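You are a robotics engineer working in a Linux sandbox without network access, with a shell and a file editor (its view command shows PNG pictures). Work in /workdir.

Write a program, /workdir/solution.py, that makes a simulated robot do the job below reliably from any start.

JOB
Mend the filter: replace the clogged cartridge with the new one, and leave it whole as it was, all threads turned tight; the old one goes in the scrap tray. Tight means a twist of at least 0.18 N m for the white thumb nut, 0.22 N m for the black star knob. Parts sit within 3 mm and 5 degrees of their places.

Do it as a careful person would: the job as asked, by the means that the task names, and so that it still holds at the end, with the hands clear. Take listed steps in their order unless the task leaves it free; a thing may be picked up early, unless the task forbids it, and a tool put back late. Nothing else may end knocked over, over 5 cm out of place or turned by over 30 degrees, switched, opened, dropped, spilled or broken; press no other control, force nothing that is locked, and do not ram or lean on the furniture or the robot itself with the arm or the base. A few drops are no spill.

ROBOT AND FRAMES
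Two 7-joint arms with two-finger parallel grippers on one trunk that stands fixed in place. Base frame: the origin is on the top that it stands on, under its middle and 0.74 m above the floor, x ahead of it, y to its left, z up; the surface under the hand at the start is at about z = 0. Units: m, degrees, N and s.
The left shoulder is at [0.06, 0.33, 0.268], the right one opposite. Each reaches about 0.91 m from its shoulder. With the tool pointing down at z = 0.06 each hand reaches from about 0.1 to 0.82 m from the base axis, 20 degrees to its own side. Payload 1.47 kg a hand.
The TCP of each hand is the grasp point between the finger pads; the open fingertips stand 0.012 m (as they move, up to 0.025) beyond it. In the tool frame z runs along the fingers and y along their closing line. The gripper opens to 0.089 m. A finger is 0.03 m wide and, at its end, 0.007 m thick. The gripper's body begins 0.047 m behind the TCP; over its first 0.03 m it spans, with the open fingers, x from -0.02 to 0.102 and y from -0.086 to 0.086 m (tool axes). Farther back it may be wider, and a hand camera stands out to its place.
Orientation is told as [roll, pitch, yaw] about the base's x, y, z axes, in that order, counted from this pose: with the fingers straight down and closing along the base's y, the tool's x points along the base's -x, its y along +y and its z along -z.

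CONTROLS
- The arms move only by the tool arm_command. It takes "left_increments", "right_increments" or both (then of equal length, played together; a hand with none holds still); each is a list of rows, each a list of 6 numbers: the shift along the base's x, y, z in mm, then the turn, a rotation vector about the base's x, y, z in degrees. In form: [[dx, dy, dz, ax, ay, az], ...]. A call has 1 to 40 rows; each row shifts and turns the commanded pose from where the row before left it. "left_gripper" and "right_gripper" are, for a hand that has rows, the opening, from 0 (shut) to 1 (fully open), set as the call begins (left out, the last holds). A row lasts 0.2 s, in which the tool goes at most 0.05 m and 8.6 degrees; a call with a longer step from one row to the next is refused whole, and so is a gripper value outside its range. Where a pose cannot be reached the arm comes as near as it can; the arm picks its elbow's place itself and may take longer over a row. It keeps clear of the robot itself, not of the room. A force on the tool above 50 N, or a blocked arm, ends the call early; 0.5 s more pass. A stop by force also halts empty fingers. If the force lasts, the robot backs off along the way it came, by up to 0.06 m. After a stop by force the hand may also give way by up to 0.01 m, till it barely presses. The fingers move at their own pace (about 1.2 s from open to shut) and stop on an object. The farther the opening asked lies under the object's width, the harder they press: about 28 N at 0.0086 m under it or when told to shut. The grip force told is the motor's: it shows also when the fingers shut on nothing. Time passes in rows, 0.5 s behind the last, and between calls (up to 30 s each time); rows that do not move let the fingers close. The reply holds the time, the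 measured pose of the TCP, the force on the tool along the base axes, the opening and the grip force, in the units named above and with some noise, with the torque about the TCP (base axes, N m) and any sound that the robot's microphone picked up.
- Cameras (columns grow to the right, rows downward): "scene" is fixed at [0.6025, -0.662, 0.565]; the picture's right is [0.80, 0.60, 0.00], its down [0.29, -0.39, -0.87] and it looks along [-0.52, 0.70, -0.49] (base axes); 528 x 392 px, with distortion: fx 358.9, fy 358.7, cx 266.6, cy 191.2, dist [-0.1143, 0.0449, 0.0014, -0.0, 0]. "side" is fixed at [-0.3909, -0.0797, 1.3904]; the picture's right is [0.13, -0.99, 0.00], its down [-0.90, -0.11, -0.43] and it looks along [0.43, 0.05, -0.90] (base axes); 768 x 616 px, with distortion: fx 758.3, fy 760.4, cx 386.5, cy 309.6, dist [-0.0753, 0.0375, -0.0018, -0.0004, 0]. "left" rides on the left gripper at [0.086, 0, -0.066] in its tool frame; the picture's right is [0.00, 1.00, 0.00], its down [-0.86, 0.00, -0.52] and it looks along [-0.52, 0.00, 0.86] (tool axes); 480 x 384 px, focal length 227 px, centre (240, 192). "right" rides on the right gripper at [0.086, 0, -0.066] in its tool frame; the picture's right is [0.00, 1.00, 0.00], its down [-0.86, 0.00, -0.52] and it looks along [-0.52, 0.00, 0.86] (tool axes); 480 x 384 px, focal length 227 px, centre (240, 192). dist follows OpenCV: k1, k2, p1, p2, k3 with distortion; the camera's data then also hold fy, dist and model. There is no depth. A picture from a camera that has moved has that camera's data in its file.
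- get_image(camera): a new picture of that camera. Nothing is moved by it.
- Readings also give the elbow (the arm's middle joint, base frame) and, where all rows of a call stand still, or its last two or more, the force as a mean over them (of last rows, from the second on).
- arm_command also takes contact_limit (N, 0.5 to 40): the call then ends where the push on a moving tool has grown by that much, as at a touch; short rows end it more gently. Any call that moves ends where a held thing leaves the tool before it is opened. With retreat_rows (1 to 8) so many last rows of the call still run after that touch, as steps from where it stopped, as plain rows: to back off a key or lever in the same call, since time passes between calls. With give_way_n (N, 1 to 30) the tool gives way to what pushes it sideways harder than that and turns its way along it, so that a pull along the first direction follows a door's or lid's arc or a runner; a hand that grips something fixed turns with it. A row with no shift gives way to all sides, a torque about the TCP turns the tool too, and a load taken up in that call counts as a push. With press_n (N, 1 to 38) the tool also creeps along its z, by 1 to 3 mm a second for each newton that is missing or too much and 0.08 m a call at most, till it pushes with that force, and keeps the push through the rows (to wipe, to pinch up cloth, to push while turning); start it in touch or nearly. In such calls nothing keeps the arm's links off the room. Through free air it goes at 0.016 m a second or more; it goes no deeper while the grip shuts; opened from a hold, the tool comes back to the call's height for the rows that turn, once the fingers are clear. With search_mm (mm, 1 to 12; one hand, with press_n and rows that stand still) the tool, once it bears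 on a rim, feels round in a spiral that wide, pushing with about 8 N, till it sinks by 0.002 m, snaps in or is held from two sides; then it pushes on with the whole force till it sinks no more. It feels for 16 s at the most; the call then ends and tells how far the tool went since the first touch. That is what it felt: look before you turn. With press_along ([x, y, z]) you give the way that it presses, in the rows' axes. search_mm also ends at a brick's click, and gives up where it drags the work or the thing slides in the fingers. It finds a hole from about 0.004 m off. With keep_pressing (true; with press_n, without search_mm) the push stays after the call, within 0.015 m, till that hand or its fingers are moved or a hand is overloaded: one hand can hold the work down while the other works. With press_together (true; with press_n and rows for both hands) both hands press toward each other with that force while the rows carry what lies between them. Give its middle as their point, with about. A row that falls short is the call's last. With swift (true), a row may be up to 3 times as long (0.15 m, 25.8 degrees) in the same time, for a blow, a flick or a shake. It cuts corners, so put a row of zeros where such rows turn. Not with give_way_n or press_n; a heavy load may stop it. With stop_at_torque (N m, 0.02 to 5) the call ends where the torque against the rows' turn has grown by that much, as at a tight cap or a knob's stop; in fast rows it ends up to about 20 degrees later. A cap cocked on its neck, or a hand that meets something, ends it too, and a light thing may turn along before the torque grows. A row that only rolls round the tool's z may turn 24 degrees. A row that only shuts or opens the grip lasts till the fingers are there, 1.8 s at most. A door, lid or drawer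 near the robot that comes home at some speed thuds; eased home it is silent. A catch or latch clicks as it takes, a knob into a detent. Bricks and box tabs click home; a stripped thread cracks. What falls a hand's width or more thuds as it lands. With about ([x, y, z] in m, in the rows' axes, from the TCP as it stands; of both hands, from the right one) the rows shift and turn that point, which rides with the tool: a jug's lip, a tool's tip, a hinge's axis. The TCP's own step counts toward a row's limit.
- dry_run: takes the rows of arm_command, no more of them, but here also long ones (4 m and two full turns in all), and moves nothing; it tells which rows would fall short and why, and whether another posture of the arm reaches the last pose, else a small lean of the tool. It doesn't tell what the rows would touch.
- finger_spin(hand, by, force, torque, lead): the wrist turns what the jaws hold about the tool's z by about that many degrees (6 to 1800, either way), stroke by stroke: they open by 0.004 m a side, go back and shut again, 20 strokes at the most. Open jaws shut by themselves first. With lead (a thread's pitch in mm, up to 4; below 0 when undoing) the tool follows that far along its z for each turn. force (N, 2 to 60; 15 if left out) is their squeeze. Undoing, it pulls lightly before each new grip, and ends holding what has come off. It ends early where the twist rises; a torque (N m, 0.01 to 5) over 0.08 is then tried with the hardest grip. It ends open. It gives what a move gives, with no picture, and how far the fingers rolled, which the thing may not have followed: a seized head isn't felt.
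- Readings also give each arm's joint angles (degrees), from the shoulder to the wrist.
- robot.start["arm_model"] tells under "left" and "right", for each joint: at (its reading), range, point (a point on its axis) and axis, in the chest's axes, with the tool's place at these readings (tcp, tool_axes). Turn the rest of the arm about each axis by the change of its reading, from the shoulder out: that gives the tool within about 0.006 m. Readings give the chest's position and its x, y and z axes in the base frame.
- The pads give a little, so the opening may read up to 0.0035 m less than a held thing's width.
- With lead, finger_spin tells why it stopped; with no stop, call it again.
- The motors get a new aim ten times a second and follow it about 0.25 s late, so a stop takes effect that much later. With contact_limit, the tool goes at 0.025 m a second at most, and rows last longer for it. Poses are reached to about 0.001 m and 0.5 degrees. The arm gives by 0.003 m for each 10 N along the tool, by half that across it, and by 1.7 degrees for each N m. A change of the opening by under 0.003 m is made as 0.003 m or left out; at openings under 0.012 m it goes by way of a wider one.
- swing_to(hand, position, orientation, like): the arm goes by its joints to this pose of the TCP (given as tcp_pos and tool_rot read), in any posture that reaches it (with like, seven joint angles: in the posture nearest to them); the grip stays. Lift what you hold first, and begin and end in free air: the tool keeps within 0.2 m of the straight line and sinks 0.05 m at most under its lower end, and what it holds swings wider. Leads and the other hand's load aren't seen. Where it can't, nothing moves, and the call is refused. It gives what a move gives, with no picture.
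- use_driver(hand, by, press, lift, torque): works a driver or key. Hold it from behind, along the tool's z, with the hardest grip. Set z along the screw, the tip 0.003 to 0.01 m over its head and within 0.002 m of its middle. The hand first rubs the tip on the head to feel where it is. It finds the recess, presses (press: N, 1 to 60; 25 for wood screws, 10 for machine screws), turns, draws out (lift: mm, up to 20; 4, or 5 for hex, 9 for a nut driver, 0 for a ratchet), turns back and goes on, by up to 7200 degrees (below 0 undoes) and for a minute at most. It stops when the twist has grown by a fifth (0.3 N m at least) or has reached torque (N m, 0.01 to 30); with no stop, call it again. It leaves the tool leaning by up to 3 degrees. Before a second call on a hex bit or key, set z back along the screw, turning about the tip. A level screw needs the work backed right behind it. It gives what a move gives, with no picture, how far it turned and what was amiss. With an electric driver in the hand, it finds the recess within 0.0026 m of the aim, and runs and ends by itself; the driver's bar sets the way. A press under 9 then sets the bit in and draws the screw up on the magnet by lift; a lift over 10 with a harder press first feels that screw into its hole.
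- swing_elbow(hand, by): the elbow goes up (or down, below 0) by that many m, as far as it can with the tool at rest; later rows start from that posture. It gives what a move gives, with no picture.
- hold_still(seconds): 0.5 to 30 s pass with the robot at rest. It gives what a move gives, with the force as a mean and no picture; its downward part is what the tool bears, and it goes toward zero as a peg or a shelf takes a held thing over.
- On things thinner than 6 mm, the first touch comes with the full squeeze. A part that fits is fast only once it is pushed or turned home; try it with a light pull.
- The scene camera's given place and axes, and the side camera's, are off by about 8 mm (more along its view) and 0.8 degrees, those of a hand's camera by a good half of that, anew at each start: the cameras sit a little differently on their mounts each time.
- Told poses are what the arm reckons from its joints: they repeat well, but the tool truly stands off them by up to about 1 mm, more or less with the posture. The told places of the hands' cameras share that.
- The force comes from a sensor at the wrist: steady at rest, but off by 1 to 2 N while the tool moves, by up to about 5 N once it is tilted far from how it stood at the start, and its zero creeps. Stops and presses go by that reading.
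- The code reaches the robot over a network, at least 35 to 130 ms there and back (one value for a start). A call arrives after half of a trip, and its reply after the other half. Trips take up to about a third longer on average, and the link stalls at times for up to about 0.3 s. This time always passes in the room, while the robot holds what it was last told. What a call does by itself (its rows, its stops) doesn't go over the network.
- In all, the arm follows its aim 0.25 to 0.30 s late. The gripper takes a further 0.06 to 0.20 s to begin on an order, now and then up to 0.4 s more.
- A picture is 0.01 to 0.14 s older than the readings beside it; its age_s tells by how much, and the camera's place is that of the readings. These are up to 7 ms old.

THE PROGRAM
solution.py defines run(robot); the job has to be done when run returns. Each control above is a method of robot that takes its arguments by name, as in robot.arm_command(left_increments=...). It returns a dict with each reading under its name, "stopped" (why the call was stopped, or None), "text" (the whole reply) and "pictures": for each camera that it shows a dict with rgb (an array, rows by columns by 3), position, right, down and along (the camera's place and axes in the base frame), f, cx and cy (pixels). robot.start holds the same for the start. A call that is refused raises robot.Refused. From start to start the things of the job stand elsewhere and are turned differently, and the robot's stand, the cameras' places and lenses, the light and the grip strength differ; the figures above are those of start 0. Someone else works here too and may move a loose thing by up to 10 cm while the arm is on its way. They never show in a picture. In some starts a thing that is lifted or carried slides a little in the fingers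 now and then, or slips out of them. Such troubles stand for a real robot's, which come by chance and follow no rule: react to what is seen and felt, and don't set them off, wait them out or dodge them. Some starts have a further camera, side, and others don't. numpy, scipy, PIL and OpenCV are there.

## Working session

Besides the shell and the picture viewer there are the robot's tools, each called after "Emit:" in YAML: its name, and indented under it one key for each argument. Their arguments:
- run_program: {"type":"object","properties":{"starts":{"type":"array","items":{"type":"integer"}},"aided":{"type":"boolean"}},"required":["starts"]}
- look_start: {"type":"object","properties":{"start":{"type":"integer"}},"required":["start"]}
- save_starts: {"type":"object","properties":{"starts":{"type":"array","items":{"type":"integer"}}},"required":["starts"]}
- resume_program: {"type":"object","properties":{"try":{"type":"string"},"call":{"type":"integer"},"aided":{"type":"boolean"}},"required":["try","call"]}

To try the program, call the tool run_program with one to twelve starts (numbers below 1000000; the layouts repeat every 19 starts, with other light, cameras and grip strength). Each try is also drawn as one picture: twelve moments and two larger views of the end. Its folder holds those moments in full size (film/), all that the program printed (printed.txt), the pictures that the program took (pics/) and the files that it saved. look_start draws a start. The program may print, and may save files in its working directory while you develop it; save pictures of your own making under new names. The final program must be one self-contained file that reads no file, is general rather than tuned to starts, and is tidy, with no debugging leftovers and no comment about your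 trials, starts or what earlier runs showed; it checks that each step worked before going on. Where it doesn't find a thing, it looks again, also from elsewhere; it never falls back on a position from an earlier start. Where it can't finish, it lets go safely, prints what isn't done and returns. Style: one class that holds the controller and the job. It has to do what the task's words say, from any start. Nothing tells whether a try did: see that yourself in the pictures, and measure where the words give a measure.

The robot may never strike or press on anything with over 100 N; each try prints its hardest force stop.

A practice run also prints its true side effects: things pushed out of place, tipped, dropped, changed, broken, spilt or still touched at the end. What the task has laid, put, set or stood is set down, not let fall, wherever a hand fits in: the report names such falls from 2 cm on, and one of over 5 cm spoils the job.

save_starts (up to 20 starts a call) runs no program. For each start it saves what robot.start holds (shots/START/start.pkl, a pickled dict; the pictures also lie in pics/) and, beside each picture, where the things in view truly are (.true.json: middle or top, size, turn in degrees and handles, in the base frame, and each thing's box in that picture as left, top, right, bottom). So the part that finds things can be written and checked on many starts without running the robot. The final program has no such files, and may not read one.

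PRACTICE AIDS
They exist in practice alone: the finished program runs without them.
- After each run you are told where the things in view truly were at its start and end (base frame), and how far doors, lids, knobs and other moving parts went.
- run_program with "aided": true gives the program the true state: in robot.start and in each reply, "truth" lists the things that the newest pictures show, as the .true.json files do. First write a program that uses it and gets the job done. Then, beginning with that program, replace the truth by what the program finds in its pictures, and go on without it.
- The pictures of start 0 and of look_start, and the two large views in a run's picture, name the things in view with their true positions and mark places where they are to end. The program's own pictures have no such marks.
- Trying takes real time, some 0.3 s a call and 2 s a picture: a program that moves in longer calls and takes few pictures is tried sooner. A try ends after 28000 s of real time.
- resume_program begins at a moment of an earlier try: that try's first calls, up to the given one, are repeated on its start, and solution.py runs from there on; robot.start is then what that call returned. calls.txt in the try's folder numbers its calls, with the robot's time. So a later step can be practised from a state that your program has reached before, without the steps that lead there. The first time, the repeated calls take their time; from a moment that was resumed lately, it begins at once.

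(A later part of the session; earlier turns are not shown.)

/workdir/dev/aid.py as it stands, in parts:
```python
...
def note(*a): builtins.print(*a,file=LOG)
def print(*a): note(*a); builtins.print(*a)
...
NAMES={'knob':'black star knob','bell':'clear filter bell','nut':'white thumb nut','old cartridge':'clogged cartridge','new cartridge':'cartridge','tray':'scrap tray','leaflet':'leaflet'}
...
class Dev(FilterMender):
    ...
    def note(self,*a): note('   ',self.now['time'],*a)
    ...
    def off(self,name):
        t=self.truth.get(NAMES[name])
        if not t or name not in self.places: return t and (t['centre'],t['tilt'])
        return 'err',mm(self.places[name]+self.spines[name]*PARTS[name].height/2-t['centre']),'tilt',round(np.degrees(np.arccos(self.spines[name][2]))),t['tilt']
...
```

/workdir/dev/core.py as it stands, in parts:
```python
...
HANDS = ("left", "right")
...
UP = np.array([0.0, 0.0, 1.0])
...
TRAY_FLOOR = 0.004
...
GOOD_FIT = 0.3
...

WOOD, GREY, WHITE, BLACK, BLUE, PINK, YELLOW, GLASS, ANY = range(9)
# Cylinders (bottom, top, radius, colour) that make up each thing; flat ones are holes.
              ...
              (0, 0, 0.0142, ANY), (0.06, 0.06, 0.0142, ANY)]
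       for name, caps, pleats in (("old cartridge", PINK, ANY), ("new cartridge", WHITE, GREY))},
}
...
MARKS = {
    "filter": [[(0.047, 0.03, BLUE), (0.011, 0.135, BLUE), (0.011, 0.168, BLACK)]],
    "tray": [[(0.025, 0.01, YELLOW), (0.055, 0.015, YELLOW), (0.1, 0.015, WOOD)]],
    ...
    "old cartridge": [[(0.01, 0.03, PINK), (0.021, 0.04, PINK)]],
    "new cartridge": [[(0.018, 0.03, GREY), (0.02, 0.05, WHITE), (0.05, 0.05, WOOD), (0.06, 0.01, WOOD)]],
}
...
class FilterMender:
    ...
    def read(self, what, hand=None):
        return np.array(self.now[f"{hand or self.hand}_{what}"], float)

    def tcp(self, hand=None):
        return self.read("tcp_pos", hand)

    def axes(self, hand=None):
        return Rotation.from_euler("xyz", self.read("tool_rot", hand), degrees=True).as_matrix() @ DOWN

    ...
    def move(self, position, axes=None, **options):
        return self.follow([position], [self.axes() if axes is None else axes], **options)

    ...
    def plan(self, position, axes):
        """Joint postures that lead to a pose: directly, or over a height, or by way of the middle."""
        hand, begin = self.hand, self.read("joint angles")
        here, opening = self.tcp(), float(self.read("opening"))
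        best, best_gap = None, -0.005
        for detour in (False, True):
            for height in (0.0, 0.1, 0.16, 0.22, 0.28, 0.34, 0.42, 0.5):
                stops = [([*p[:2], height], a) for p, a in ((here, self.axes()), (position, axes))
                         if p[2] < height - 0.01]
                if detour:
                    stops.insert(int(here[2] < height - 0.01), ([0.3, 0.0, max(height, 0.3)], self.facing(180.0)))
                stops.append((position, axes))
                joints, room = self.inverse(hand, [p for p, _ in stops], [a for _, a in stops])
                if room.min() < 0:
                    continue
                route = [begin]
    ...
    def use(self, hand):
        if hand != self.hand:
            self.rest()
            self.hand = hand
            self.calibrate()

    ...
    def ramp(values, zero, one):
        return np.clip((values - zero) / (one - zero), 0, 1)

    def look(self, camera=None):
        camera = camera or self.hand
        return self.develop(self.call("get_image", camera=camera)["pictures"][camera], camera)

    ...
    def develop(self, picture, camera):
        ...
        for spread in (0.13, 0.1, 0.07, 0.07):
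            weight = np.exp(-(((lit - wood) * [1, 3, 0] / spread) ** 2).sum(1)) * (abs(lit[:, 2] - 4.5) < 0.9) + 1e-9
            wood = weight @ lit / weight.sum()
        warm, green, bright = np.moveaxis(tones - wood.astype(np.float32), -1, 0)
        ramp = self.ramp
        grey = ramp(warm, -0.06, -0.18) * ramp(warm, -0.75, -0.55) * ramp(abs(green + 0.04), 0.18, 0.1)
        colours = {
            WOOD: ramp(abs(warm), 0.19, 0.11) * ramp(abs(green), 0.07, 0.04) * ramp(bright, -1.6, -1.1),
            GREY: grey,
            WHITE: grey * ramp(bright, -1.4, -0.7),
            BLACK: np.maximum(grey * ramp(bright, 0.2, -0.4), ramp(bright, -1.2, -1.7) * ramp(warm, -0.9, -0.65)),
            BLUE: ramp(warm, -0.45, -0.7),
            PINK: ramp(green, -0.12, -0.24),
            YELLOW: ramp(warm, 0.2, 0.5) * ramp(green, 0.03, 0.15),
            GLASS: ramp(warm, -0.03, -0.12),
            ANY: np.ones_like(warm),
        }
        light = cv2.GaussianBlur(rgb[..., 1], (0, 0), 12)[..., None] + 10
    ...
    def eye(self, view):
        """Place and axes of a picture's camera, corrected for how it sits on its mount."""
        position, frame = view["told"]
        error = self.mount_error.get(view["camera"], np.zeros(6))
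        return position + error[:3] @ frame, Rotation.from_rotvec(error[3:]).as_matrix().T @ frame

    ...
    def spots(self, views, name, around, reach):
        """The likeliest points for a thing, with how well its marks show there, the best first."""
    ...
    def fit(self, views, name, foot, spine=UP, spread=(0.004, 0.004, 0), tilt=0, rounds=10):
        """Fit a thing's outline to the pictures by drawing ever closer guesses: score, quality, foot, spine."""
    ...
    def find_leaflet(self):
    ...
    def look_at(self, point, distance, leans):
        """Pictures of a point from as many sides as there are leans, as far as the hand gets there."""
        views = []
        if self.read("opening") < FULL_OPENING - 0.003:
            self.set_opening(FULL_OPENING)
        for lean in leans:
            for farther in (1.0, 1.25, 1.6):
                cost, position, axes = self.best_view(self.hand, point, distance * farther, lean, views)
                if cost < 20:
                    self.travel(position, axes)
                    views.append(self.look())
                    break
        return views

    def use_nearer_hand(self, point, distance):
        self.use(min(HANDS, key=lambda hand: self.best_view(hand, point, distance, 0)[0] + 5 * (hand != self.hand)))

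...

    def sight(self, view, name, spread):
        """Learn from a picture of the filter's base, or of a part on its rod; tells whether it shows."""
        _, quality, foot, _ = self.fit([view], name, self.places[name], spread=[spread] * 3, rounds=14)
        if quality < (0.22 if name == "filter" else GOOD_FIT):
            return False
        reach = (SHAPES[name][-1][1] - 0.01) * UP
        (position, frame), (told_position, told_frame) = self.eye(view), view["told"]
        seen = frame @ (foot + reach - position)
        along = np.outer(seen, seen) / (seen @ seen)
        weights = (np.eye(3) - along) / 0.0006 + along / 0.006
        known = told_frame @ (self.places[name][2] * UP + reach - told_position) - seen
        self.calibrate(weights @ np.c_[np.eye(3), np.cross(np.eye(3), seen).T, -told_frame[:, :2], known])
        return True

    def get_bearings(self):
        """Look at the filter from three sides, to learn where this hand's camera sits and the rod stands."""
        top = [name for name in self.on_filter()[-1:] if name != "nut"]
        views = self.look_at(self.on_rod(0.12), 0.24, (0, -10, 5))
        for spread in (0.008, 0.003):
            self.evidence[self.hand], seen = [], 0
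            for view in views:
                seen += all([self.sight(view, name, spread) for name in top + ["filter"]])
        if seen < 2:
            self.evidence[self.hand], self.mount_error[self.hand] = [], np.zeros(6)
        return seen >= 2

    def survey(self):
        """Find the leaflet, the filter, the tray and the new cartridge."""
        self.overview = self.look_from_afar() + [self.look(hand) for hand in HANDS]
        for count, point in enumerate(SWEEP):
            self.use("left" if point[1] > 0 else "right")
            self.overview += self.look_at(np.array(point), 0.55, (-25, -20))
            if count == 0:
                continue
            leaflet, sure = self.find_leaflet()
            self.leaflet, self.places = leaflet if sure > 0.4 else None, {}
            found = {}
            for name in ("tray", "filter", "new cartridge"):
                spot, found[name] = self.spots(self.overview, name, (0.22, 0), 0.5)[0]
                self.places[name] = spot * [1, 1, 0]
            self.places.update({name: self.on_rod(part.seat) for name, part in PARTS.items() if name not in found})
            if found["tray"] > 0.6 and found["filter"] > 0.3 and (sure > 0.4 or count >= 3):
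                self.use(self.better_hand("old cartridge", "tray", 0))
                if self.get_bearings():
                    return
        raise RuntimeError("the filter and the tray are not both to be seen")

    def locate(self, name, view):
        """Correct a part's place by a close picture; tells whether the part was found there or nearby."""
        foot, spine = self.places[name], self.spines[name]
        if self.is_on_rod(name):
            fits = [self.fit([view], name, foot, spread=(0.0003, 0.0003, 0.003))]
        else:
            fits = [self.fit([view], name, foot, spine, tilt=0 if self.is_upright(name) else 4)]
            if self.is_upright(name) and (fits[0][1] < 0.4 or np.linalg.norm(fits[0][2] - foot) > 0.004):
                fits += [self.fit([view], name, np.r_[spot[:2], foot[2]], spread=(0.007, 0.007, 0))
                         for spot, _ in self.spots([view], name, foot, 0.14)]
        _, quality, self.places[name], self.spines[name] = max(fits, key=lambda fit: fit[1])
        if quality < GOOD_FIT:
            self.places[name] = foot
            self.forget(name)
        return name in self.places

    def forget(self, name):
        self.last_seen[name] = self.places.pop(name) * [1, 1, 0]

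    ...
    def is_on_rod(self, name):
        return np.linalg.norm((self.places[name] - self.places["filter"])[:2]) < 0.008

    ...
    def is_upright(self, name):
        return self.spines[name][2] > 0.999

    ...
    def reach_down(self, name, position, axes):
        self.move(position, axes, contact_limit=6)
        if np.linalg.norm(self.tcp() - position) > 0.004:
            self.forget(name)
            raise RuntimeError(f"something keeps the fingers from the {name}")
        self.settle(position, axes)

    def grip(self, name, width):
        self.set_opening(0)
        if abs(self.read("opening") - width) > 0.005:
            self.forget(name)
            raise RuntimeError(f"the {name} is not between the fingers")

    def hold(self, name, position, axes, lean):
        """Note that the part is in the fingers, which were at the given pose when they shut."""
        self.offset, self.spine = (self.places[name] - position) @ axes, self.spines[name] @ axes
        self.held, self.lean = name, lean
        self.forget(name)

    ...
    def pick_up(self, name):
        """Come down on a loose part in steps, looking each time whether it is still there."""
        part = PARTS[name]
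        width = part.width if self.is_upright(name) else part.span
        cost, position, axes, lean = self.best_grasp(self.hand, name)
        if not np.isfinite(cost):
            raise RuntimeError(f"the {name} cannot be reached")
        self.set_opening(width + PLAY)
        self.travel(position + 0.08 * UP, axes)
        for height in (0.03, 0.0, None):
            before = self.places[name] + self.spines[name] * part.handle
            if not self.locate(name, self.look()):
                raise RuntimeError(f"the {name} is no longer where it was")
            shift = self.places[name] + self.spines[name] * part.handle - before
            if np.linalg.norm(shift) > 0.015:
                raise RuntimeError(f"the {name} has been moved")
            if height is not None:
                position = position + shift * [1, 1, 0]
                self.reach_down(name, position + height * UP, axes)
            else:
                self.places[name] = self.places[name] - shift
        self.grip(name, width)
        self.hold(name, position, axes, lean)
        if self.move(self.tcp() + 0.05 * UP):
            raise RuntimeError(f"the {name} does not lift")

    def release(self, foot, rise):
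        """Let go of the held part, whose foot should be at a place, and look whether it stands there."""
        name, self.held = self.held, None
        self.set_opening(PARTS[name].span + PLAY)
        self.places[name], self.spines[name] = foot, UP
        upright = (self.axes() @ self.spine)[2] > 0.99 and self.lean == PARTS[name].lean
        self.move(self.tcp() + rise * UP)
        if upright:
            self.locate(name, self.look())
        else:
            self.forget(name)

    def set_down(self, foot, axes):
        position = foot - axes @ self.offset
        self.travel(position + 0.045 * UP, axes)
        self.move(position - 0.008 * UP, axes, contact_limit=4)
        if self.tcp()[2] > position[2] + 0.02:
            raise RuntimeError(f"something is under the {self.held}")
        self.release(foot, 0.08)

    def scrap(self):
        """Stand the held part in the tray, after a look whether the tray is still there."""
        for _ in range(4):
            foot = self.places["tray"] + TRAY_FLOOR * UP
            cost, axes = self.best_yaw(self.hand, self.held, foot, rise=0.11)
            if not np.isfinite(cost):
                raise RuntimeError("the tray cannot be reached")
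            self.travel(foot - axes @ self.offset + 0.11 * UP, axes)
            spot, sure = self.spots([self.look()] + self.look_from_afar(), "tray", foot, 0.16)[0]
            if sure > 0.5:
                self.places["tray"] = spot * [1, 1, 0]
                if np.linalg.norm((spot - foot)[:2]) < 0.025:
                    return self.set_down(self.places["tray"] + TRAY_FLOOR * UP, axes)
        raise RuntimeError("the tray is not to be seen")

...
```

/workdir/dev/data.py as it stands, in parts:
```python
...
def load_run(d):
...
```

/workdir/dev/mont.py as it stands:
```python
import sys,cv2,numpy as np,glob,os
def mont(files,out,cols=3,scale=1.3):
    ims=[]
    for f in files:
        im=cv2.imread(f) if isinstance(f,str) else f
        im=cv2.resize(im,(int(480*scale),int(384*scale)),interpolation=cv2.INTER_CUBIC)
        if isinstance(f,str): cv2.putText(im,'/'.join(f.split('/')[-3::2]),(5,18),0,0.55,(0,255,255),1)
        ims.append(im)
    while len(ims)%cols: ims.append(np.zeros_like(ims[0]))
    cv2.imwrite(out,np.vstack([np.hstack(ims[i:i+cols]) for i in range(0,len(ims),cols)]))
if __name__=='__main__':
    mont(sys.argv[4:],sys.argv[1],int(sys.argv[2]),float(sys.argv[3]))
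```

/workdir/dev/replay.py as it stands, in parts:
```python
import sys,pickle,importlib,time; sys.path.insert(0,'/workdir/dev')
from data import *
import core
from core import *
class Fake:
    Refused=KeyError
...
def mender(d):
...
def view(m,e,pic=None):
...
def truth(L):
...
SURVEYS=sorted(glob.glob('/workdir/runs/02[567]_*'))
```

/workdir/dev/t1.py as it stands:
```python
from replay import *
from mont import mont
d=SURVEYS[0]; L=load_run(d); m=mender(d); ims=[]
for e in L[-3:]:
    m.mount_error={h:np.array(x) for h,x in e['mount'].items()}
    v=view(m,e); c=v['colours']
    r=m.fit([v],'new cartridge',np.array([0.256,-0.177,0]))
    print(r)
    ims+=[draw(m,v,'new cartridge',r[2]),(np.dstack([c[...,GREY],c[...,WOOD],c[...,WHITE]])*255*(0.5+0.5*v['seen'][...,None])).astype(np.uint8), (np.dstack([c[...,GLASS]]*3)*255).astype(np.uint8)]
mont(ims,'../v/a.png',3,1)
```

```bash
cd /workdir; python3 - <<'E'
s=open('dev/core.py').read()
def rep(a,b,n=1):
    global s
    assert s.count(a)==n,(a,s.count(a)); s=s.replace(a,b)
rep("WOOD, GREY, WHITE, BLACK, BLUE, PINK, YELLOW, GLASS, ANY = range(9)","WOOD, DULL, WHITE, BLACK, BLUE, PINK, YELLOW, GLASS, ANY = range(9)")
rep('("new cartridge", WHITE, GREY)','("new cartridge", WHITE, DULL)')
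rep("(0.018, 0.03, GREY)","(0.018, 0.03, DULL)")
rep("            GREY: grey,\n","            DULL: ramp(warm, -0.03, -0.12) * ramp(warm, -0.75, -0.55) * ramp(abs(green + 0.04), 0.18, 0.1),\n")
# travel high
rep("""            for height in (0.0, 0.1, 0.16, 0.22, 0.28, 0.34, 0.42, 0.5):
""","""            for height in heights:
""")
rep("""        best, best_gap = None, -0.005
""","""        heights = [0.2, 0.26, 0.32, 0.4, 0.5]  # over all that may have been put on the table meanwhile
        if np.linalg.norm((position - here)[:2]) < 0.03 and np.trace(axes @ self.axes().T) > 2.8:
            heights.insert(0, 0.0)
        best, best_gap = None, -0.005
""")
rep("""        weights = (np.eye(3) - along) / 0.0006 + along / 0.006
""","""        weights = ((np.eye(3) - along) / 0.0006 + along / 0.006) * min(1, quality / 0.5) ** 2
""")
rep("seen += all([","seen += any([")
rep("""            leaflet, sure = self.find_leaflet()
            self.leaflet, self.places = leaflet if sure > 0.4 else None, {}
            found = {}
""","""            self.leaflet, sure = self.find_leaflet()
            self.places, found = {}, {}
""")
rep("(sure > 0.4 or count >= 3)","(sure > 0.5 or count >= 3)")
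a=s.index("    def locate(self"); b=s.index("    def forget(")
s=s[:a]+'''    def locate(self, name, views, reach):
        """Correct a part's place by close pictures, or forget it if the last does not show it within reach."""
        foot, spine = self.places[name], self.spines[name]
        spread = (0.0005, 0.0005, reach / 3) if self.is_on_rod(name) else (reach / 3, reach / 3, 0)
        tilt = 0 if self.is_upright(name) else 4
        _, quality, found, spine = self.fit(views[-1:], name, foot, spine, spread, tilt)
        if quality < GOOD_FIT or np.linalg.norm(found - foot) > reach:
            self.forget(name)
            raise RuntimeError(f"the {name} is not where it should be")
        if len(views) > 1:
            _, _, found, spine = self.fit(views, name, found, spine, spread, tilt)
        self.places[name], self.spines[name] = found, spine

'''+s[b:]
a=s.index("        for height in (0.03, 0.0, None):"); b=s.index("        self.grip(name, width)\n        self.hold(name, position, axes, lean)\n        if self.move(self.tcp() + 0.05")
s=s[:a]+'''        views = []
        for reach, height in ((0.018, 0.04), (0.006, 0.0)):
            before = self.places[name] + self.spines[name] * part.handle
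            views.append(self.look())
            self.locate(name, views, reach)
            position = position + (self.places[name] + self.spines[name] * part.handle - before) * [1, 1, 0]
            self.reach_down(name, position + height * UP, axes)
'''+s[b:]
rep("""        if upright:
            self.locate(name, self.look())
        else:
            self.forget(name)
""","""        if not upright:
            self.forget(name)
        elif name not in self.tight:
            self.locate(name, [self.look()], 0.009)
""")
rep("""            if sure > 0.5:
                self.places["tray"] = spot * [1, 1, 0]
                if np.linalg.norm((spot - foot)[:2]) < 0.025:
                    return self.set_down(self.places["tray"] + TRAY_FLOOR * UP, axes)
""","""            if sure > 0.5:
                if np.linalg.norm((spot - foot)[:2]) < 0.025:
                    return self.set_down(foot, axes)
                self.places["tray"] = spot * [1, 1, 0]
""")
rep("""            self.use(min(HANDS""" if False else "        if self.tcp()[2] > position[2] + 0.02:","        if self.tcp()[2] > position[2] + 0.012 + 0.004 * self.setbacks:")
open('dev/core.py','w').write(s)
s=open('dev/aid.py').read()
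a=s.index("    def locate("); b=s.index("    def sight(")
s=s[:a]+'''    def locate(self,name,views,reach):
        self.qs=[]
        try: super().locate(name,views,reach)
        finally: self.note('locate',name,self.qs,*(self.off(name) or ()))
'''+s[b:]
open('dev/aid.py','w').write(s)
E
cat dev/core.py dev/aid.py > solution.py; cd dev; python3 t1.py; cat > t_spots.py <<'E'
from replay import *
for d in SURVEYS:
    L=load_run(d); m=mender(d); T=truth(L)
    m.overview=[view(m,e) for e in L if e['now']['time']<40]
    m.leaflet,_=m.find_leaflet(); out=[]
    for name in ("tray", "filter", "new cartridge"):
        r=m.spots(m.overview,name,(0.22,0),0.5); m.places[name]=r[0][0]*[1,1,0]
        out+=[name,((r[0][0]-T[NAMES.get(name,'black star knob')]['centre'])[:2]*1000).round(),round(r[0][1],2),round(r[1][1],2)]
    print(d[-11:],*out)
E
python3 t_spots.py
```

```text
(np.float64(233.39646114000809), np.float64(0.4231145855210081), array([ 0.2547, -0.1769,  0.    ]), array([0., 0., 1.]))
/025_start1 tray [ 5. -1.] 0.94 0.75 filter [-1. -0.] 0.46 0.38 new cartridge [0. 0.] 0.91 0.71
/026_start0 tray [5. 5.] 0.95 0.75 filter [1. 3.] 0.55 0.34 new cartridge [-2.  0.] 0.95 0.7
026_start10 tray [ 5. -2.] 0.82 0.7 filter [ 1. -3.] 0.56 0.38 new cartridge [ 2. -1.] 0.92 0.72
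/026_start2 tray [2. 3.] 0.92 0.71 filter [ 1. -2.] 0.57 0.35 new cartridge [-2.  1.] 0.97 0.73
/026_start3 tray [ 4. -5.] 0.96 0.74 filter [ -2. -10.] 0.44 0.33 new cartridge [ 2. -8.] 0.94 0.7
/026_start4 tray [1. 3.] 0.96 0.78 filter [2. 6.] 0.51 0.31 new cartridge [-1.  6.] 0.95 0.73
/026_start5 tray [2. 7.] 0.94 0.78 filter [-1.  1.] 0.57 0.32 new cartridge [ 1. -2.] 0.95 0.72
/026_start6 tray [-0.  1.] 0.88 0.71 filter [-5. -2.] 0.49 0.34 new cartridge [-5. -2.] 0.92 0.74
/026_start7 tray [ 6. -2.] 0.95 0.75 filter [ 1. -4.] 0.56 0.35 new cartridge [-1. -2.] 0.95 0.72
/026_start8 tray [5. 2.] 0.95 0.75 filter [0. 3.] 0.62 0.33 new cartridge [ 1. -2.] 0.95 0.72
/026_start9 tray [-1. -4.] 0.92 0.69 filter [-5.  1.] 0.63 0.37 new cartridge [ 1. -5.] 0.88 0.7
027_start11 tray [2. 5.] 0.97 0.75 filter [-2. -0.] 0.58 0.35 new cartridge [ 0. -4.] 0.87 0.74
027_start12 tray [8. 0.] 0.99 0.74 filter [0. 4.] 0.51 0.37 new cartridge [2. 0.] 0.97 0.77
027_start13 tray [4. 1.] 0.85 0.72 filter [-1. -2.] 0.6 0.35 new cartridge [-4. -3.] 0.96 0.75
027_start14 tray [ 5. -1.] 0.94 0.73 filter [-1. -6.] 0.54 0.49 new cartridge [-3. -7.] 0.89 0.75
027_start15 tray [ 3. -1.] 0.99 0.75 filter [-2. -2.] 0.52 0.42 new cartridge [-1. -0.] 0.97 0.76
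027_start16 tray [ 6. -0.] 0.83 0.68 filter [ 2. -1.] 0.44 0.31 new cartridge [ 3. -5.] 0.93 0.74
027_start17 tray [ 5. -3.] 0.95 0.76 filter [-1. -2.] 0.61 0.31 new cartridge [-2. -4.] 0.94 0.78
027_start18 tray [ 5. -3.] 0.9 0.71 filter [-0. -2.] 0.56 0.37 new cartridge [-1. -5.] 0.95 0.74
027_start23 tray [ 1. -5.] 0.95 0.76 filter [-5.  8.] 0.44 0.41 new cartridge [1. 3.] 0.88 0.68Traceback (most recent call last):
  File "/workdir/dev/t1.py", line 9, in <module>
    ims+=[draw(m,v,'new cartridge',r[2]),(np.dstack([c[...,GREY],c[...,WOOD],c[...,WHITE]])*255*(0.5+0.5*v['seen'][...,None])).astype(np.uint8), (np.dstack([c[...,GLASS]]*3)*255).astype(np.uint8)]
                                                           ^^^^
NameError: name 'GREY' is not defined
```

```bash
cd /workdir; sed -i 's|"filter": \[\[(0.047, 0.03, BLUE), (0.011, 0.135, BLUE), (0.011, 0.168, BLACK)\]\],|"filter": [[(0.047, 0.03, BLUE), (0.011, 0.135, BLUE), (0.011, 0.168, BLACK), (0.12, 0, WOOD)]],|' dev/core.py; cd dev; python3 t_spots.py | sed 's/.*filter/filter/; s/new.*//' | paste - - - -; cd ..; cat dev/core.py dev/aid.py > solution.py
```

```text
filter [-1. -0.] 0.55 0.42 	filter [0. 3.] 0.63 0.42 	filter [ 1. -3.] 0.62 0.46 	filter [ 1. -1.] 0.65 0.43 
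filter [-1. -9.] 0.54 0.4 	filter [1. 6.] 0.59 0.36 	filter [-2.  1.] 0.65 0.39 	filter [-5. -2.] 0.58 0.41 
filter [ 1. -3.] 0.64 0.42 	filter [-0.  3.] 0.69 0.4 	filter [-5.  0.] 0.68 0.45 	filter [-2.  0.] 0.65 0.42 
filter [1. 3.] 0.6 0.45 	filter [-1. -3.] 0.68 0.41 	filter [ 0. -6.] 0.62 0.43 	filter [-1. -2.] 0.61 0.47 
filter [ 2. -1.] 0.54 0.39 	filter [-1. -2.] 0.68 0.39 	filter [ 0. -1.] 0.63 0.45 	filter [-3.  7.] 0.52 0.44 
```

Emit:
run_program:
  starts: [1,0,3,4,9,12]
  aided: true

```text
start 1: the program ran to its end; ended at 674 s after 191 calls; force stops 0; side effects: none; picture: runs/028_start1/film.png
truly, at the start (base frame, m): cartridge middle [0.256, -0.177, 0.03], turned 70.0 degrees; clear filter bell middle [0.22, -0.03, 0.091], turned -90.0 degrees; white thumb nut middle [0.22, -0.03, 0.104], turned -90.0 degrees; black star knob middle [0.22, -0.03, 0.161], turned -90.0 degrees; clogged cartridge middle [0.22, -0.03, 0.064], turned -90.0 degrees; filter scrap top [0.24, 0.305, 0.004], turned -90.0 degrees; leaflet middle [0.481, -0.262, 0.133], turned -86.0 degrees; scrap tray middle [0.24, 0.305, 0.015], turned -90.0 degrees
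truly, at the end (base frame, m): cartridge middle [0.22, -0.03, 0.064], turned 169.0 degrees; clear filter bell middle [0.47, 0.07, 0.057], turned -100.0 degrees; white thumb nut middle [0.236, 0.127, 0.01], turned 95.0 degrees; black star knob middle [0.344, 0.121, 0.014], turned 91.0 degrees; clogged cartridge middle [0.245, 0.304, 0.034], turned -160.0 degrees; filter scrap top [0.24, 0.305, 0.004], turned -90.0 degrees
CRASH ~~~~~~~~~^^^^^^
  File "solution.py", line 755, in search
    _, quality, foot, spine = self.examine(name, spot)
                              ~~~~~~~~~~~~^^^^^^^^^^^^
  File "solution.py", line 1078, in examine
    r=super().examine(name,spot); self.note('examine',name,spot,np.round(r[:2],2),r[2],r[3],self.truth.get(NAMES[name])); return r
  File "solution.py", line 728, in examine
    fits.append(self.fit(views, name, foot, spine, (0.006, 0.006, 0.002), 8, 5))
                ~~~~~~~~^^^^^^^^^^^^^^^^^^^^^^^^^^^^^^^^^^^^^^^^^^^^^^^^^^^^^^^
  File "solution.py", line 1066, in fit
    r=super().fit(*a,**k); self.qs=getattr(self,'qs',[])[-3:]+[round(float(r[1]),2)]; return r
  File "solution.py", line 575, in fit
    return score[best].mean(), quality[best].mean(), feet[best].mean(0), mean[3:] / np.linalg.norm(mean[3:])
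           ~~~~~^^^^^^
TypeError: 'float' object is not subscriptable

start 0: the program ran to its end; ended at 1089 s after 274 calls; force stops 0; side effects: none; picture: runs/028_start0/film.png
truly, at the start (base frame, m): cartridge middle [0.094, -0.097, 0.03], turned -177.0 degrees; clear filter bell middle [0.22, -0.03, 0.091], turned -90.0 degrees; white thumb nut middle [0.22, -0.03, 0.104], turned -90.0 degrees; black star knob middle [0.22, -0.03, 0.161], turned -90.0 degrees; clogged cartridge middle [0.22, -0.03, 0.064], turned -90.0 degrees; filter scrap top [0.24, 0.305, 0.004], turned -90.0 degrees; leaflet middle [0.468, -0.165, 0.133], turned -90.0 degrees
truly, at the end (base frame, m): cartridge middle [0.22, -0.031, 0.064], turned 142.0 degrees; clear filter bell middle [0.22, -0.031, 0.091], turned -108.0 degrees; white thumb nut middle [0.22, -0.03, 0.104], turned 82.0 degrees; black star knob middle [0.22, -0.03, 0.161], turned 60.0 degrees; clogged cartridge middle [0.245, 0.309, 0.034], turned -29.0 degrees; filter scrap top [0.24, 0.305, 0.004], turned -90.0 degrees

start 3: the program ran to its end; ended at 639 s after 161 calls; force stops 0; side effects: filter cartridge is still touched; picture: runs/028_start3/film.png
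truly, at the start (base frame, m): cartridge middle [0.182, -0.316, 0.03], turned 140.0 degrees; clear filter bell middle [0.22, -0.03, 0.091], turned -90.0 degrees; white thumb nut middle [0.22, -0.03, 0.104], turned -90.0 degrees; black star knob middle [0.22, -0.03, 0.161], turned -90.0 degrees; clogged cartridge middle [0.22, -0.03, 0.064], turned -90.0 degrees; filter scrap top [0.24, 0.305, 0.004], turned -90.0 degrees; leaflet middle [0.462, -0.34, 0.133], turned -108.0 degrees; scrap tray middle [0.24, 0.305, 0.015], turned -90.0 degrees
truly, at the end (base frame, m): cartridge middle [0.182, -0.317, 0.1], turned 140.0 degrees; clear filter bell middle [0.393, 0.145, 0.057], turned -45.0 degrees; white thumb nut middle [0.319, -0.18, 0.01], turned 104.0 degrees; black star knob middle [0.42, -0.006, 0.014], turned 123.0 degrees; clogged cartridge middle [0.243, 0.3, 0.034], turned -30.0 degrees; filter scrap top [0.24, 0.305, 0.004], turned -90.0 degrees; leaflet middle [0.462, -0.34, 0.133], turned -108.0 degrees
Stopped: the new cartridge could not be brought to the filter: there is no free way for the arm. Not done: new cartridge to the filter, nut to the filter, bell to the filter, knob to the filter
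The arm is not back at rest: there is no free way for the arm

start 4: the program ran to its end; ended at 1380 s after 512 calls; force stops 0; side effects: none; picture: runs/028_start4/film.png
truly, at the start (base frame, m): cartridge middle [0.248, 0.069, 0.03], turned 3.0 degrees; clear filter bell middle [0.177, -0.064, 0.091], turned 135.0 degrees; white thumb nut middle [0.177, -0.064, 0.104], turned 135.0 degrees; black star knob middle [0.177, -0.064, 0.161], turned 135.0 degrees; clogged cartridge middle [0.177, -0.064, 0.064], turned 135.0 degrees; filter scrap top [0.4, -0.315, 0.004], turned 135.0 degrees; scrap tray middle [0.4, -0.315, 0.015], turned 135.0 degrees
truly, at the end (base frame, m): cartridge middle [0.176, -0.064, 0.064], turned -10.0 degrees; clear filter bell middle [0.177, -0.063, 0.091], turned -175.0 degrees; white thumb nut middle [0.177, -0.064, 0.104], turned -52.0 degrees; black star knob middle [0.375, -0.031, 0.014], turned 155.0 degrees; clogged cartridge middle [0.402, -0.312, 0.034], turned 155.0 degrees; filter scrap top [0.4, -0.315, 0.004], turned 135.0 degrees
Stopped: the knob could not be brought to the filter: None. Not done: knob to the filter

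start 9: the program ran to its end; ended at 383 s after 86 calls; force stops 0; side effects: filter bell is still touched; picture: runs/028_start9/film.png
truly, at the start (base frame, m): cartridge middle [0.336, -0.159, 0.03], turned 90.0 degrees; clear filter bell middle [0.247, -0.078, 0.091], turned -45.0 degrees; white thumb nut middle [0.247, -0.078, 0.104], turned -45.0 degrees; black star knob middle [0.247, -0.078, 0.161], turned -45.0 degrees; clogged cartridge middle [0.247, -0.078, 0.064], turned -45.0 degrees; filter scrap top [0.025, 0.173, 0.004], turned -45.0 degrees; leaflet middle [0.489, 0.025, 0.133], turned -37.0 degrees
truly, at the end (base frame, m): cartridge middle [0.336, -0.159, 0.03], turned 90.0 degrees; clear filter bell middle [0.097, -0.156, 0.233], turned 145.0 degrees; white thumb nut middle [0.247, -0.078, 0.104], turned -45.0 degrees; black star knob middle [0.173, 0.073, 0.014], turned 2.0 degrees; clogged cartridge middle [0.247, -0.078, 0.064], turned -45.0 degrees; filter scrap top [0.025, 0.173, 0.004], turned -45.0 degrees; scrap tray middle [0.025, 0.173, 0.015], turned -45.0 degrees
Stopped: the bell could not be brought to the table: the arm did not get there: None. Not done: bell to the table, nut to the table, old cartridge to the tray, new cartridge to the filter, nut to the filter, bell to the filter, knob to the filter
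The arm is not back at rest: there is no free way for the arm

start 12: the program ran to its end; ended at 1319 s after 429 calls; force stops 0; side effects: none; picture: runs/028_start12/film.png
truly, at the start (base frame, m): cartridge middle [0.282, -0.193, 0.03], turned -70.0 degrees; clear filter bell middle [0.22, -0.03, 0.091], turned -90.0 degrees; white thumb nut middle [0.22, -0.03, 0.104], turned -90.0 degrees; black star knob middle [0.22, -0.03, 0.161], turned -90.0 degrees; clogged cartridge middle [0.22, -0.03, 0.064], turned -90.0 degrees; filter scrap top [0.24, 0.305, 0.004], turned -90.0 degrees; leaflet middle [0.459, -0.321, 0.133], turned -97.0 degrees
truly, at the end (base frame, m): cartridge middle [0.22, -0.031, 0.064], turned 170.0 degrees; clear filter bell middle [0.22, -0.031, 0.091], turned -85.0 degrees; white thumb nut middle [0.22, -0.03, 0.104], turned 80.0 degrees; black star knob middle [0.22, -0.03, 0.161], turned 114.0 degrees; clogged cartridge middle [0.248, 0.305, 0.034], turned -59.0 degrees; filter scrap top [0.24, 0.305, 0.004], turned -90.0 degrees
```

```bash
cd /workdir; f(){ grep -v "sight\|spots\|in hand\|joints\|leaflet (" runs/$1/notes.txt | cut -c1-230; }; f 028_start1 | sed -n '18,60p'; echo; f 028_start4 | sed -n '20,200p'
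```

```text
569.7 set_down right old cartridge (array([0.245 , 0.3041, 0.004 ]),)
    578.8 locate old cartridge [0.64] err [-1.1  1.2 -0. ] tilt 0 0
578.8 pick_up right None ('new cartridge',)
    587.1 locate new cartridge [0.43] err [-1.5  1.9  0. ] tilt 0 0
    590.4 locate new cartridge [0.43, 0.44] err [-1.3  1.9  0. ] tilt 0 0
596.6 mount right new cartridge ()
    603.5 SLID mount new cartridge [ 2.6  0.3 -0.5] 0
    616.2 locate new cartridge [0.51] err [-0.1  0.9  0.6] tilt 0 0
    618.3 elbow [ 37.9   4.6  24.3 110.7  -0.4  98.4   2.8]
618.3 pick_up right None ('nut',)
    621.9 swing off [ 76.   1.   0. 121.   0.  58.  -4.] [ 44.7   0.8  31.9 120.9  -0.8  58.6  -3. ] 0.0009704325468527234
    623.2 locate nut [0.41] err [-0.1 -0.3 -0. ] tilt 0 0
    628.1 locate nut [0.03] [0.236, 0.127, 0.01] 0
TROUBLE pick_up the nut is not where it should be
628.1 back_off right None ()
629.9 search right None ('nut',)
    654.2 examine nut [0.1711 0.0367 0.012 ] [50.78  0.25] [0.1748 0.0267 0.0102] [-0.1307 -0.1672 -0.9772] {'name': 'white thumb nut', 'centre': [0.236, 0.127, 0.01], 'size': [0.04, 0.04, 0.02], 'yaw': 95.0, 'tilt': 0, 'foot_top_
    666.2 examine nut [0.4891 0.0078 0.012 ] [48.76  0.24] [0.472  0.0319 0.0422] [-0.4563 -0.8256 -0.332 ] {'name': 'white thumb nut', 'centre': [0.236, 0.127, 0.01], 'size': [0.04, 0.04, 0.02], 'yaw': 95.0, 'tilt': 0, 'foot_top_
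CRASH ~~~~~~~~~^^^^^^
  File "solution.py", line 755, in search
    _, quality, foot, spine = self.examine(name, spot)
                              ~~~~~~~~~~~~^^^^^^^^^^^^
  File "solution.py", line 1078, in examine
    r=super().examine(name,spot); self.note('examine',name,spot,np.round(r[:2],2),r[2],r[3],self.truth.get(NAMES[name])); return r
  File "solution.py", line 728, in examine
    fits.append(self.fit(views, name, foot, spine, (0.006, 0.006, 0.002), 8, 5))
                ~~~~~~~~^^^^^^^^^^^^^^^^^^^^^^^^^^^^^^^^^^^^^^^^^^^^^^^^^^^^^^^
  File "solution.py", line 1066, in fit
    r=super().fit(*a,**k); self.qs=getattr(self,'qs',[])[-3:]+[round(float(r[1]),2)]; return r
  File "solution.py", line 575, in fit
    return score[best].mean(), quality[best].mean(), feet[best].mean(0), mean[3:] / np.linalg.norm(mean[3:])
           ~~~~~^^^^^^
TypeError: 'float' object is not subscriptable


554.7 take_off right None ('old cartridge',)
578.6 scrap right old cartridge ()
584.5 set_down right old cartridge (array([ 0.4009, -0.3124,  0.004 ]),)
    594.5 locate old cartridge [0.61] err [-2.3 -1.2 -0. ] tilt 0 0
594.5 pick_up right None ('new cartridge',)
    601.2 locate new cartridge [0.4] err [-1.8 -2.7  0. ] tilt 0 0
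    606.5 locate new cartridge [0.38, 0.38] err [-2.5 -3.1  0. ] tilt 0 0
612.7 mount right new cartridge ()
    612.7 SLID before new cartridge [ 3.5 -0.3  0.7] 0
    618.1 SLID after new cartridge [ 3.7 -0.6  0.3] 1
    618.1 SLID mount new cartridge [ 3.7 -0.6  0.3] 1
    643.3 SEARCHED new cartridge None [ 0.1737 -0.0666  0.0868]
    661.6 SEARCHED new cartridge None [ 0.1752 -0.0658  0.0843]
    666.2 locate new cartridge [0.56] err [0.4 0.1 2.3] tilt 0 0
666.2 pick_up right None ('nut',)
    671.3 locate nut [0.44] err [-2.5 -0.1 -0. ] tilt 0 0
    676.4 locate nut [0.41, 0.43] err [-2.3  0.1 -0. ] tilt 0 0
683.7 mount right nut ()
    691.1 SLID after nut [ 2.7 -0.8  0.2] 1
    691.1 SLID mount nut [ 2.7 -0.8 -0.8] 1
    703.1 arm_command STOPPED stopped in row 3 (right hand): it sank and bears again, or is held from two sides; the commanded pose is now the measured one [ 0.1764 -0.0651  0.1312]
    703.1 SEARCHED nut stopped in row 3 (right hand): it sank and bears again, or is held from two sides; the commanded pose is now the measured one [ 0.1764 -0.0651  0.1312]
    856.9 spin the twist at the wrist 0.1238
    865.8 elbow [ 52.7 -37.3  11.6 147.8   7.1  69.2 -10.4]
865.8 pick_up right None ('bell',)
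    871.6 locate bell [0.46] err [-1.2 -1.2 -0.5] tilt 0 0
    876.6 locate bell [0.45, 0.47] err [-1.3 -1.1 -0.5] tilt 0 0
884.6 mount right bell ()
    901.9 locate bell [0.47] err [-0.7 -1.1 -0.9] tilt 0 0
901.9 pick_up right None ('knob',)
    906.1 locate knob [0.49] err [-1.  -0.7  0. ] tilt 0 0
    910.3 locate knob [0.03] [0.332, -0.063, 0.014] 0
TROUBLE pick_up the knob is not where it should be
910.3 back_off right None ()
912.2 search right None ('knob',)
    928.6 examine knob [ 0.3297 -0.06    0.016 ] [144.56   0.51] [ 0.3204 -0.0597  0.0047] [ 0.5425 -0.2284  0.8084] {'name': 'black star knob', 'centre': [0.332, -0.063, 0.014], 'size': [0.038, 0.038, 0.028], 'yaw': -73.0, 'tilt'
    928.6 FOUND knob [ 0.3204 -0.0597  0.0047] [ 0.5425 -0.2284  0.8084] err [-4.   0.1  2. ] tilt 36 0
928.6 pick_up right None ('knob',)
    933.6 locate knob [0.52] err [-1.1  0.1  1.8] tilt 25 0
    937.8 locate knob [0.57] [0.332, -0.063, 0.014] 0
TROUBLE pick_up the knob is not where it should be
937.8 back_off right None ()
939.5 search right None ('knob',)
    955.9 examine knob [ 0.3295 -0.0595  0.016 ] [143.14   0.5 ] [ 0.3179 -0.0664  0.0055] [0.6532 0.1246 0.7468] {'name': 'black star knob', 'centre': [0.332, -0.063, 0.014], 'size': [0.038, 0.038, 0.028], 'yaw': -73.0, 'tilt': 0
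    955.9 FOUND knob [ 0.3179 -0.0664  0.0055] [0.6532 0.1246 0.7468] err [-5.  -1.7  1.9] tilt 42 0
955.9 pick_up right None ('knob',)
    964.1 locate knob [0.5] err [-4.9 -1.9  1.8] tilt 37 0
    968.4 locate knob [0.53, 0.55] err [-5.  -2.1  2. ] tilt 43 0
977.2 set_down right knob (array([0.1765, 0.1354, 0.0004]),)
    977.2 SLID before knob [ 6.2 -0.5  2.1] 0
    991.7 SLID after knob [ 5.1  0.9 -1.5] 42
997.7 search right None ('knob',)
    1038.2 examine knob [0.1762 0.1391 0.016 ] [127.47   0.45] [0.165  0.1282 0.0123] [0.7883 0.244  0.5649] {'name': 'black star knob', 'centre': [0.176, 0.133, 0.017], 'size': [0.038, 0.038, 0.028], 'yaw': 114.0, 'tilt': 58, 'fo
    1038.2 FOUND knob [0.165  0.1282 0.0123] [0.7883 0.244  0.5649] err [ 0.  -1.4  3.2] tilt 56 58
1038.2 pick_up right None ('knob',)
    1052.1 locate knob [0.54] err [ 2.3 -0.1  2.4] tilt 34 58
    1057.1 locate knob [0.56, 0.56] err [ 1.6 -0.1  2.6] tilt 41 58
1065.0 set_down right knob (array([ 0.3765, -0.0646,  0.0027]),)
    1065.0 SLID before knob [-1.  -1.   3.4] 59
    1078.1 SLID after knob [ 1.5 -0.1  2.8] 3
1083.9 search right None ('knob',)
    1105.5 examine knob [ 0.373  -0.0577  0.016 ] [151.85   0.53] [ 0.3711 -0.0683  0.0019] [0.258  0.2672 0.9285] {'name': 'black star knob', 'centre': [0.377, -0.062, 0.014], 'size': [0.038, 0.038, 0.028], 'yaw': 35.0, 'tilt': 0
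    1105.5 FOUND knob [ 0.3711 -0.0683  0.0019] [0.258  0.2672 0.9285] err [-2.3 -2.5  0.9] tilt 22 0
1105.5 pick_up right None ('knob',)
    1114.0 locate knob [0.48] err [-3.2 -1.1  1. ] tilt 26 0
    1119.0 locate knob [0.55] [0.377, -0.062, 0.014] 0
TROUBLE pick_up the knob is not where it should be
1119.0 back_off right None ()
1120.6 search right None ('knob',)
    1137.1 examine knob [ 0.3728 -0.0582  0.016 ] [154.89   0.53] [ 0.3635 -0.0681  0.0049] [0.5874 0.245  0.7713] {'name': 'black star knob', 'centre': [0.377, -0.062, 0.014], 'size': [0.038, 0.038, 0.028], 'yaw': 35.0, 'tilt': 0
    1137.1 FOUND knob [ 0.3635 -0.0681  0.0049] [0.5874 0.245  0.7713] err [-5.3 -2.7  1.7] tilt 40 0
1137.1 pick_up right None ('knob',)
    1145.6 locate knob [0.52] err [-6.  -2.7  1.7] tilt 41 0
    1150.6 locate knob [0.55, 0.55] err [-6.4 -2.5  2.2] tilt 49 0
1156.0 set_down right knob (array([0.3515, 0.0354, 0.0019]),)
    1156.0 SLID before knob [ 6.6 -0.8  1.4] 0
    1166.6 SLID after knob [ 5.4 -0.2 -2.1] 40
1172.8 search right None ('knob',)
    1190.8 examine knob [0.3463 0.0456 0.016 ] [112.32   0.41] [0.3523 0.0298 0.0198] [-0.3077  0.9439  0.1203] {'name': 'black star knob', 'centre': [0.349, 0.044, 0.019], 'size': [0.038, 0.038, 0.028], 'yaw': 18.0, 'tilt': 90, '
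    1190.8 FOUND knob [0.3523 0.0298 0.0198] [-0.3077  0.9439  0.1203] err [-1.  -1.   2.5] tilt 83 90
1190.8 pick_up right None ('knob',)
    1200.9 locate knob [0.45] err [ 0.4 -1.   0.9] tilt 49 90
    1206.1 locate knob [0.53, 0.5] err [-1.1 -0.4  1.2] tilt 56 90
1213.8 set_down right knob (array([0.1765, 0.1604, 0.005 ]),)
1231.5 search right None ('knob',)
    1251.9 examine knob [0.1801 0.1642 0.016 ] [137.55   0.51] [0.1738 0.1668 0.0039] [ 0.4444 -0.3895  0.8067] {'name': 'black star knob', 'centre': [0.184, 0.159, 0.014], 'size': [0.038, 0.038, 0.028], 'yaw': -5.0, 'tilt': 0, 'f
    1251.9 FOUND knob [0.1738 0.1668 0.0039] [ 0.4444 -0.3895  0.8067] err [-4.   2.3  1.2] tilt 36 0
1251.9 pick_up right None ('knob',)
    1259.4 locate knob [0.49] err [-3.3  0.7  0.9] tilt 28 0
    1264.5 locate knob [0.53, 0.53] err [-2.7  1.4  1.1] tilt 33 0
1270.6 set_down right knob (array([0.2015, 0.1354, 0.0009]),)
    1270.6 SLID before knob [2.6 0.2 0.7] 0
    1287.3 SLID after knob [ 3.   1.  -1.3] 36
1293.4 search right None ('knob',)
    1328.5 examine knob [0.2144 0.142  0.016 ] [119.94   0.41] [0.2029 0.136  0.0214] [ 0.9996  0.0216 -0.0154] {'name': 'black star knob', 'centre': [0.217, 0.137, 0.019], 'size': [0.038, 0.038, 0.028], 'yaw': -87.0, 'tilt': 90, 
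    1328.5 FOUND knob [0.2029 0.136  0.0214] [ 0.9996  0.0216 -0.0154] err [-0.1 -0.7  2.2] tilt 91 90
1328.5 pick_up right None ('knob',)
    1340.5 locate knob [0.5] err [-0.4 -0.6  0.5] tilt 57 90
    1345.7 locate knob [0.59, 0.54] err [ 1.2 -1.1  0.5] tilt 57 90
1350.9 set_down right knob (array([ 0.3765, -0.0396,  0.006 ]),)
Stopped: the knob could not be brought to the filter: None. Not done: knob to the filter
1372.0 back_off right None ()
END 1379.5 127 [('cartridge', [0.176, -0.064, 0.064], 0), ('clear filter bell', [0.177, -0.063, 0.091], 0), ('white thumb nut', [0.177, -0.064, 0.104], 0), ('black star knob', [0.376, -0.032, 0.062], 1), ('clogged cartridge', [0.4
```

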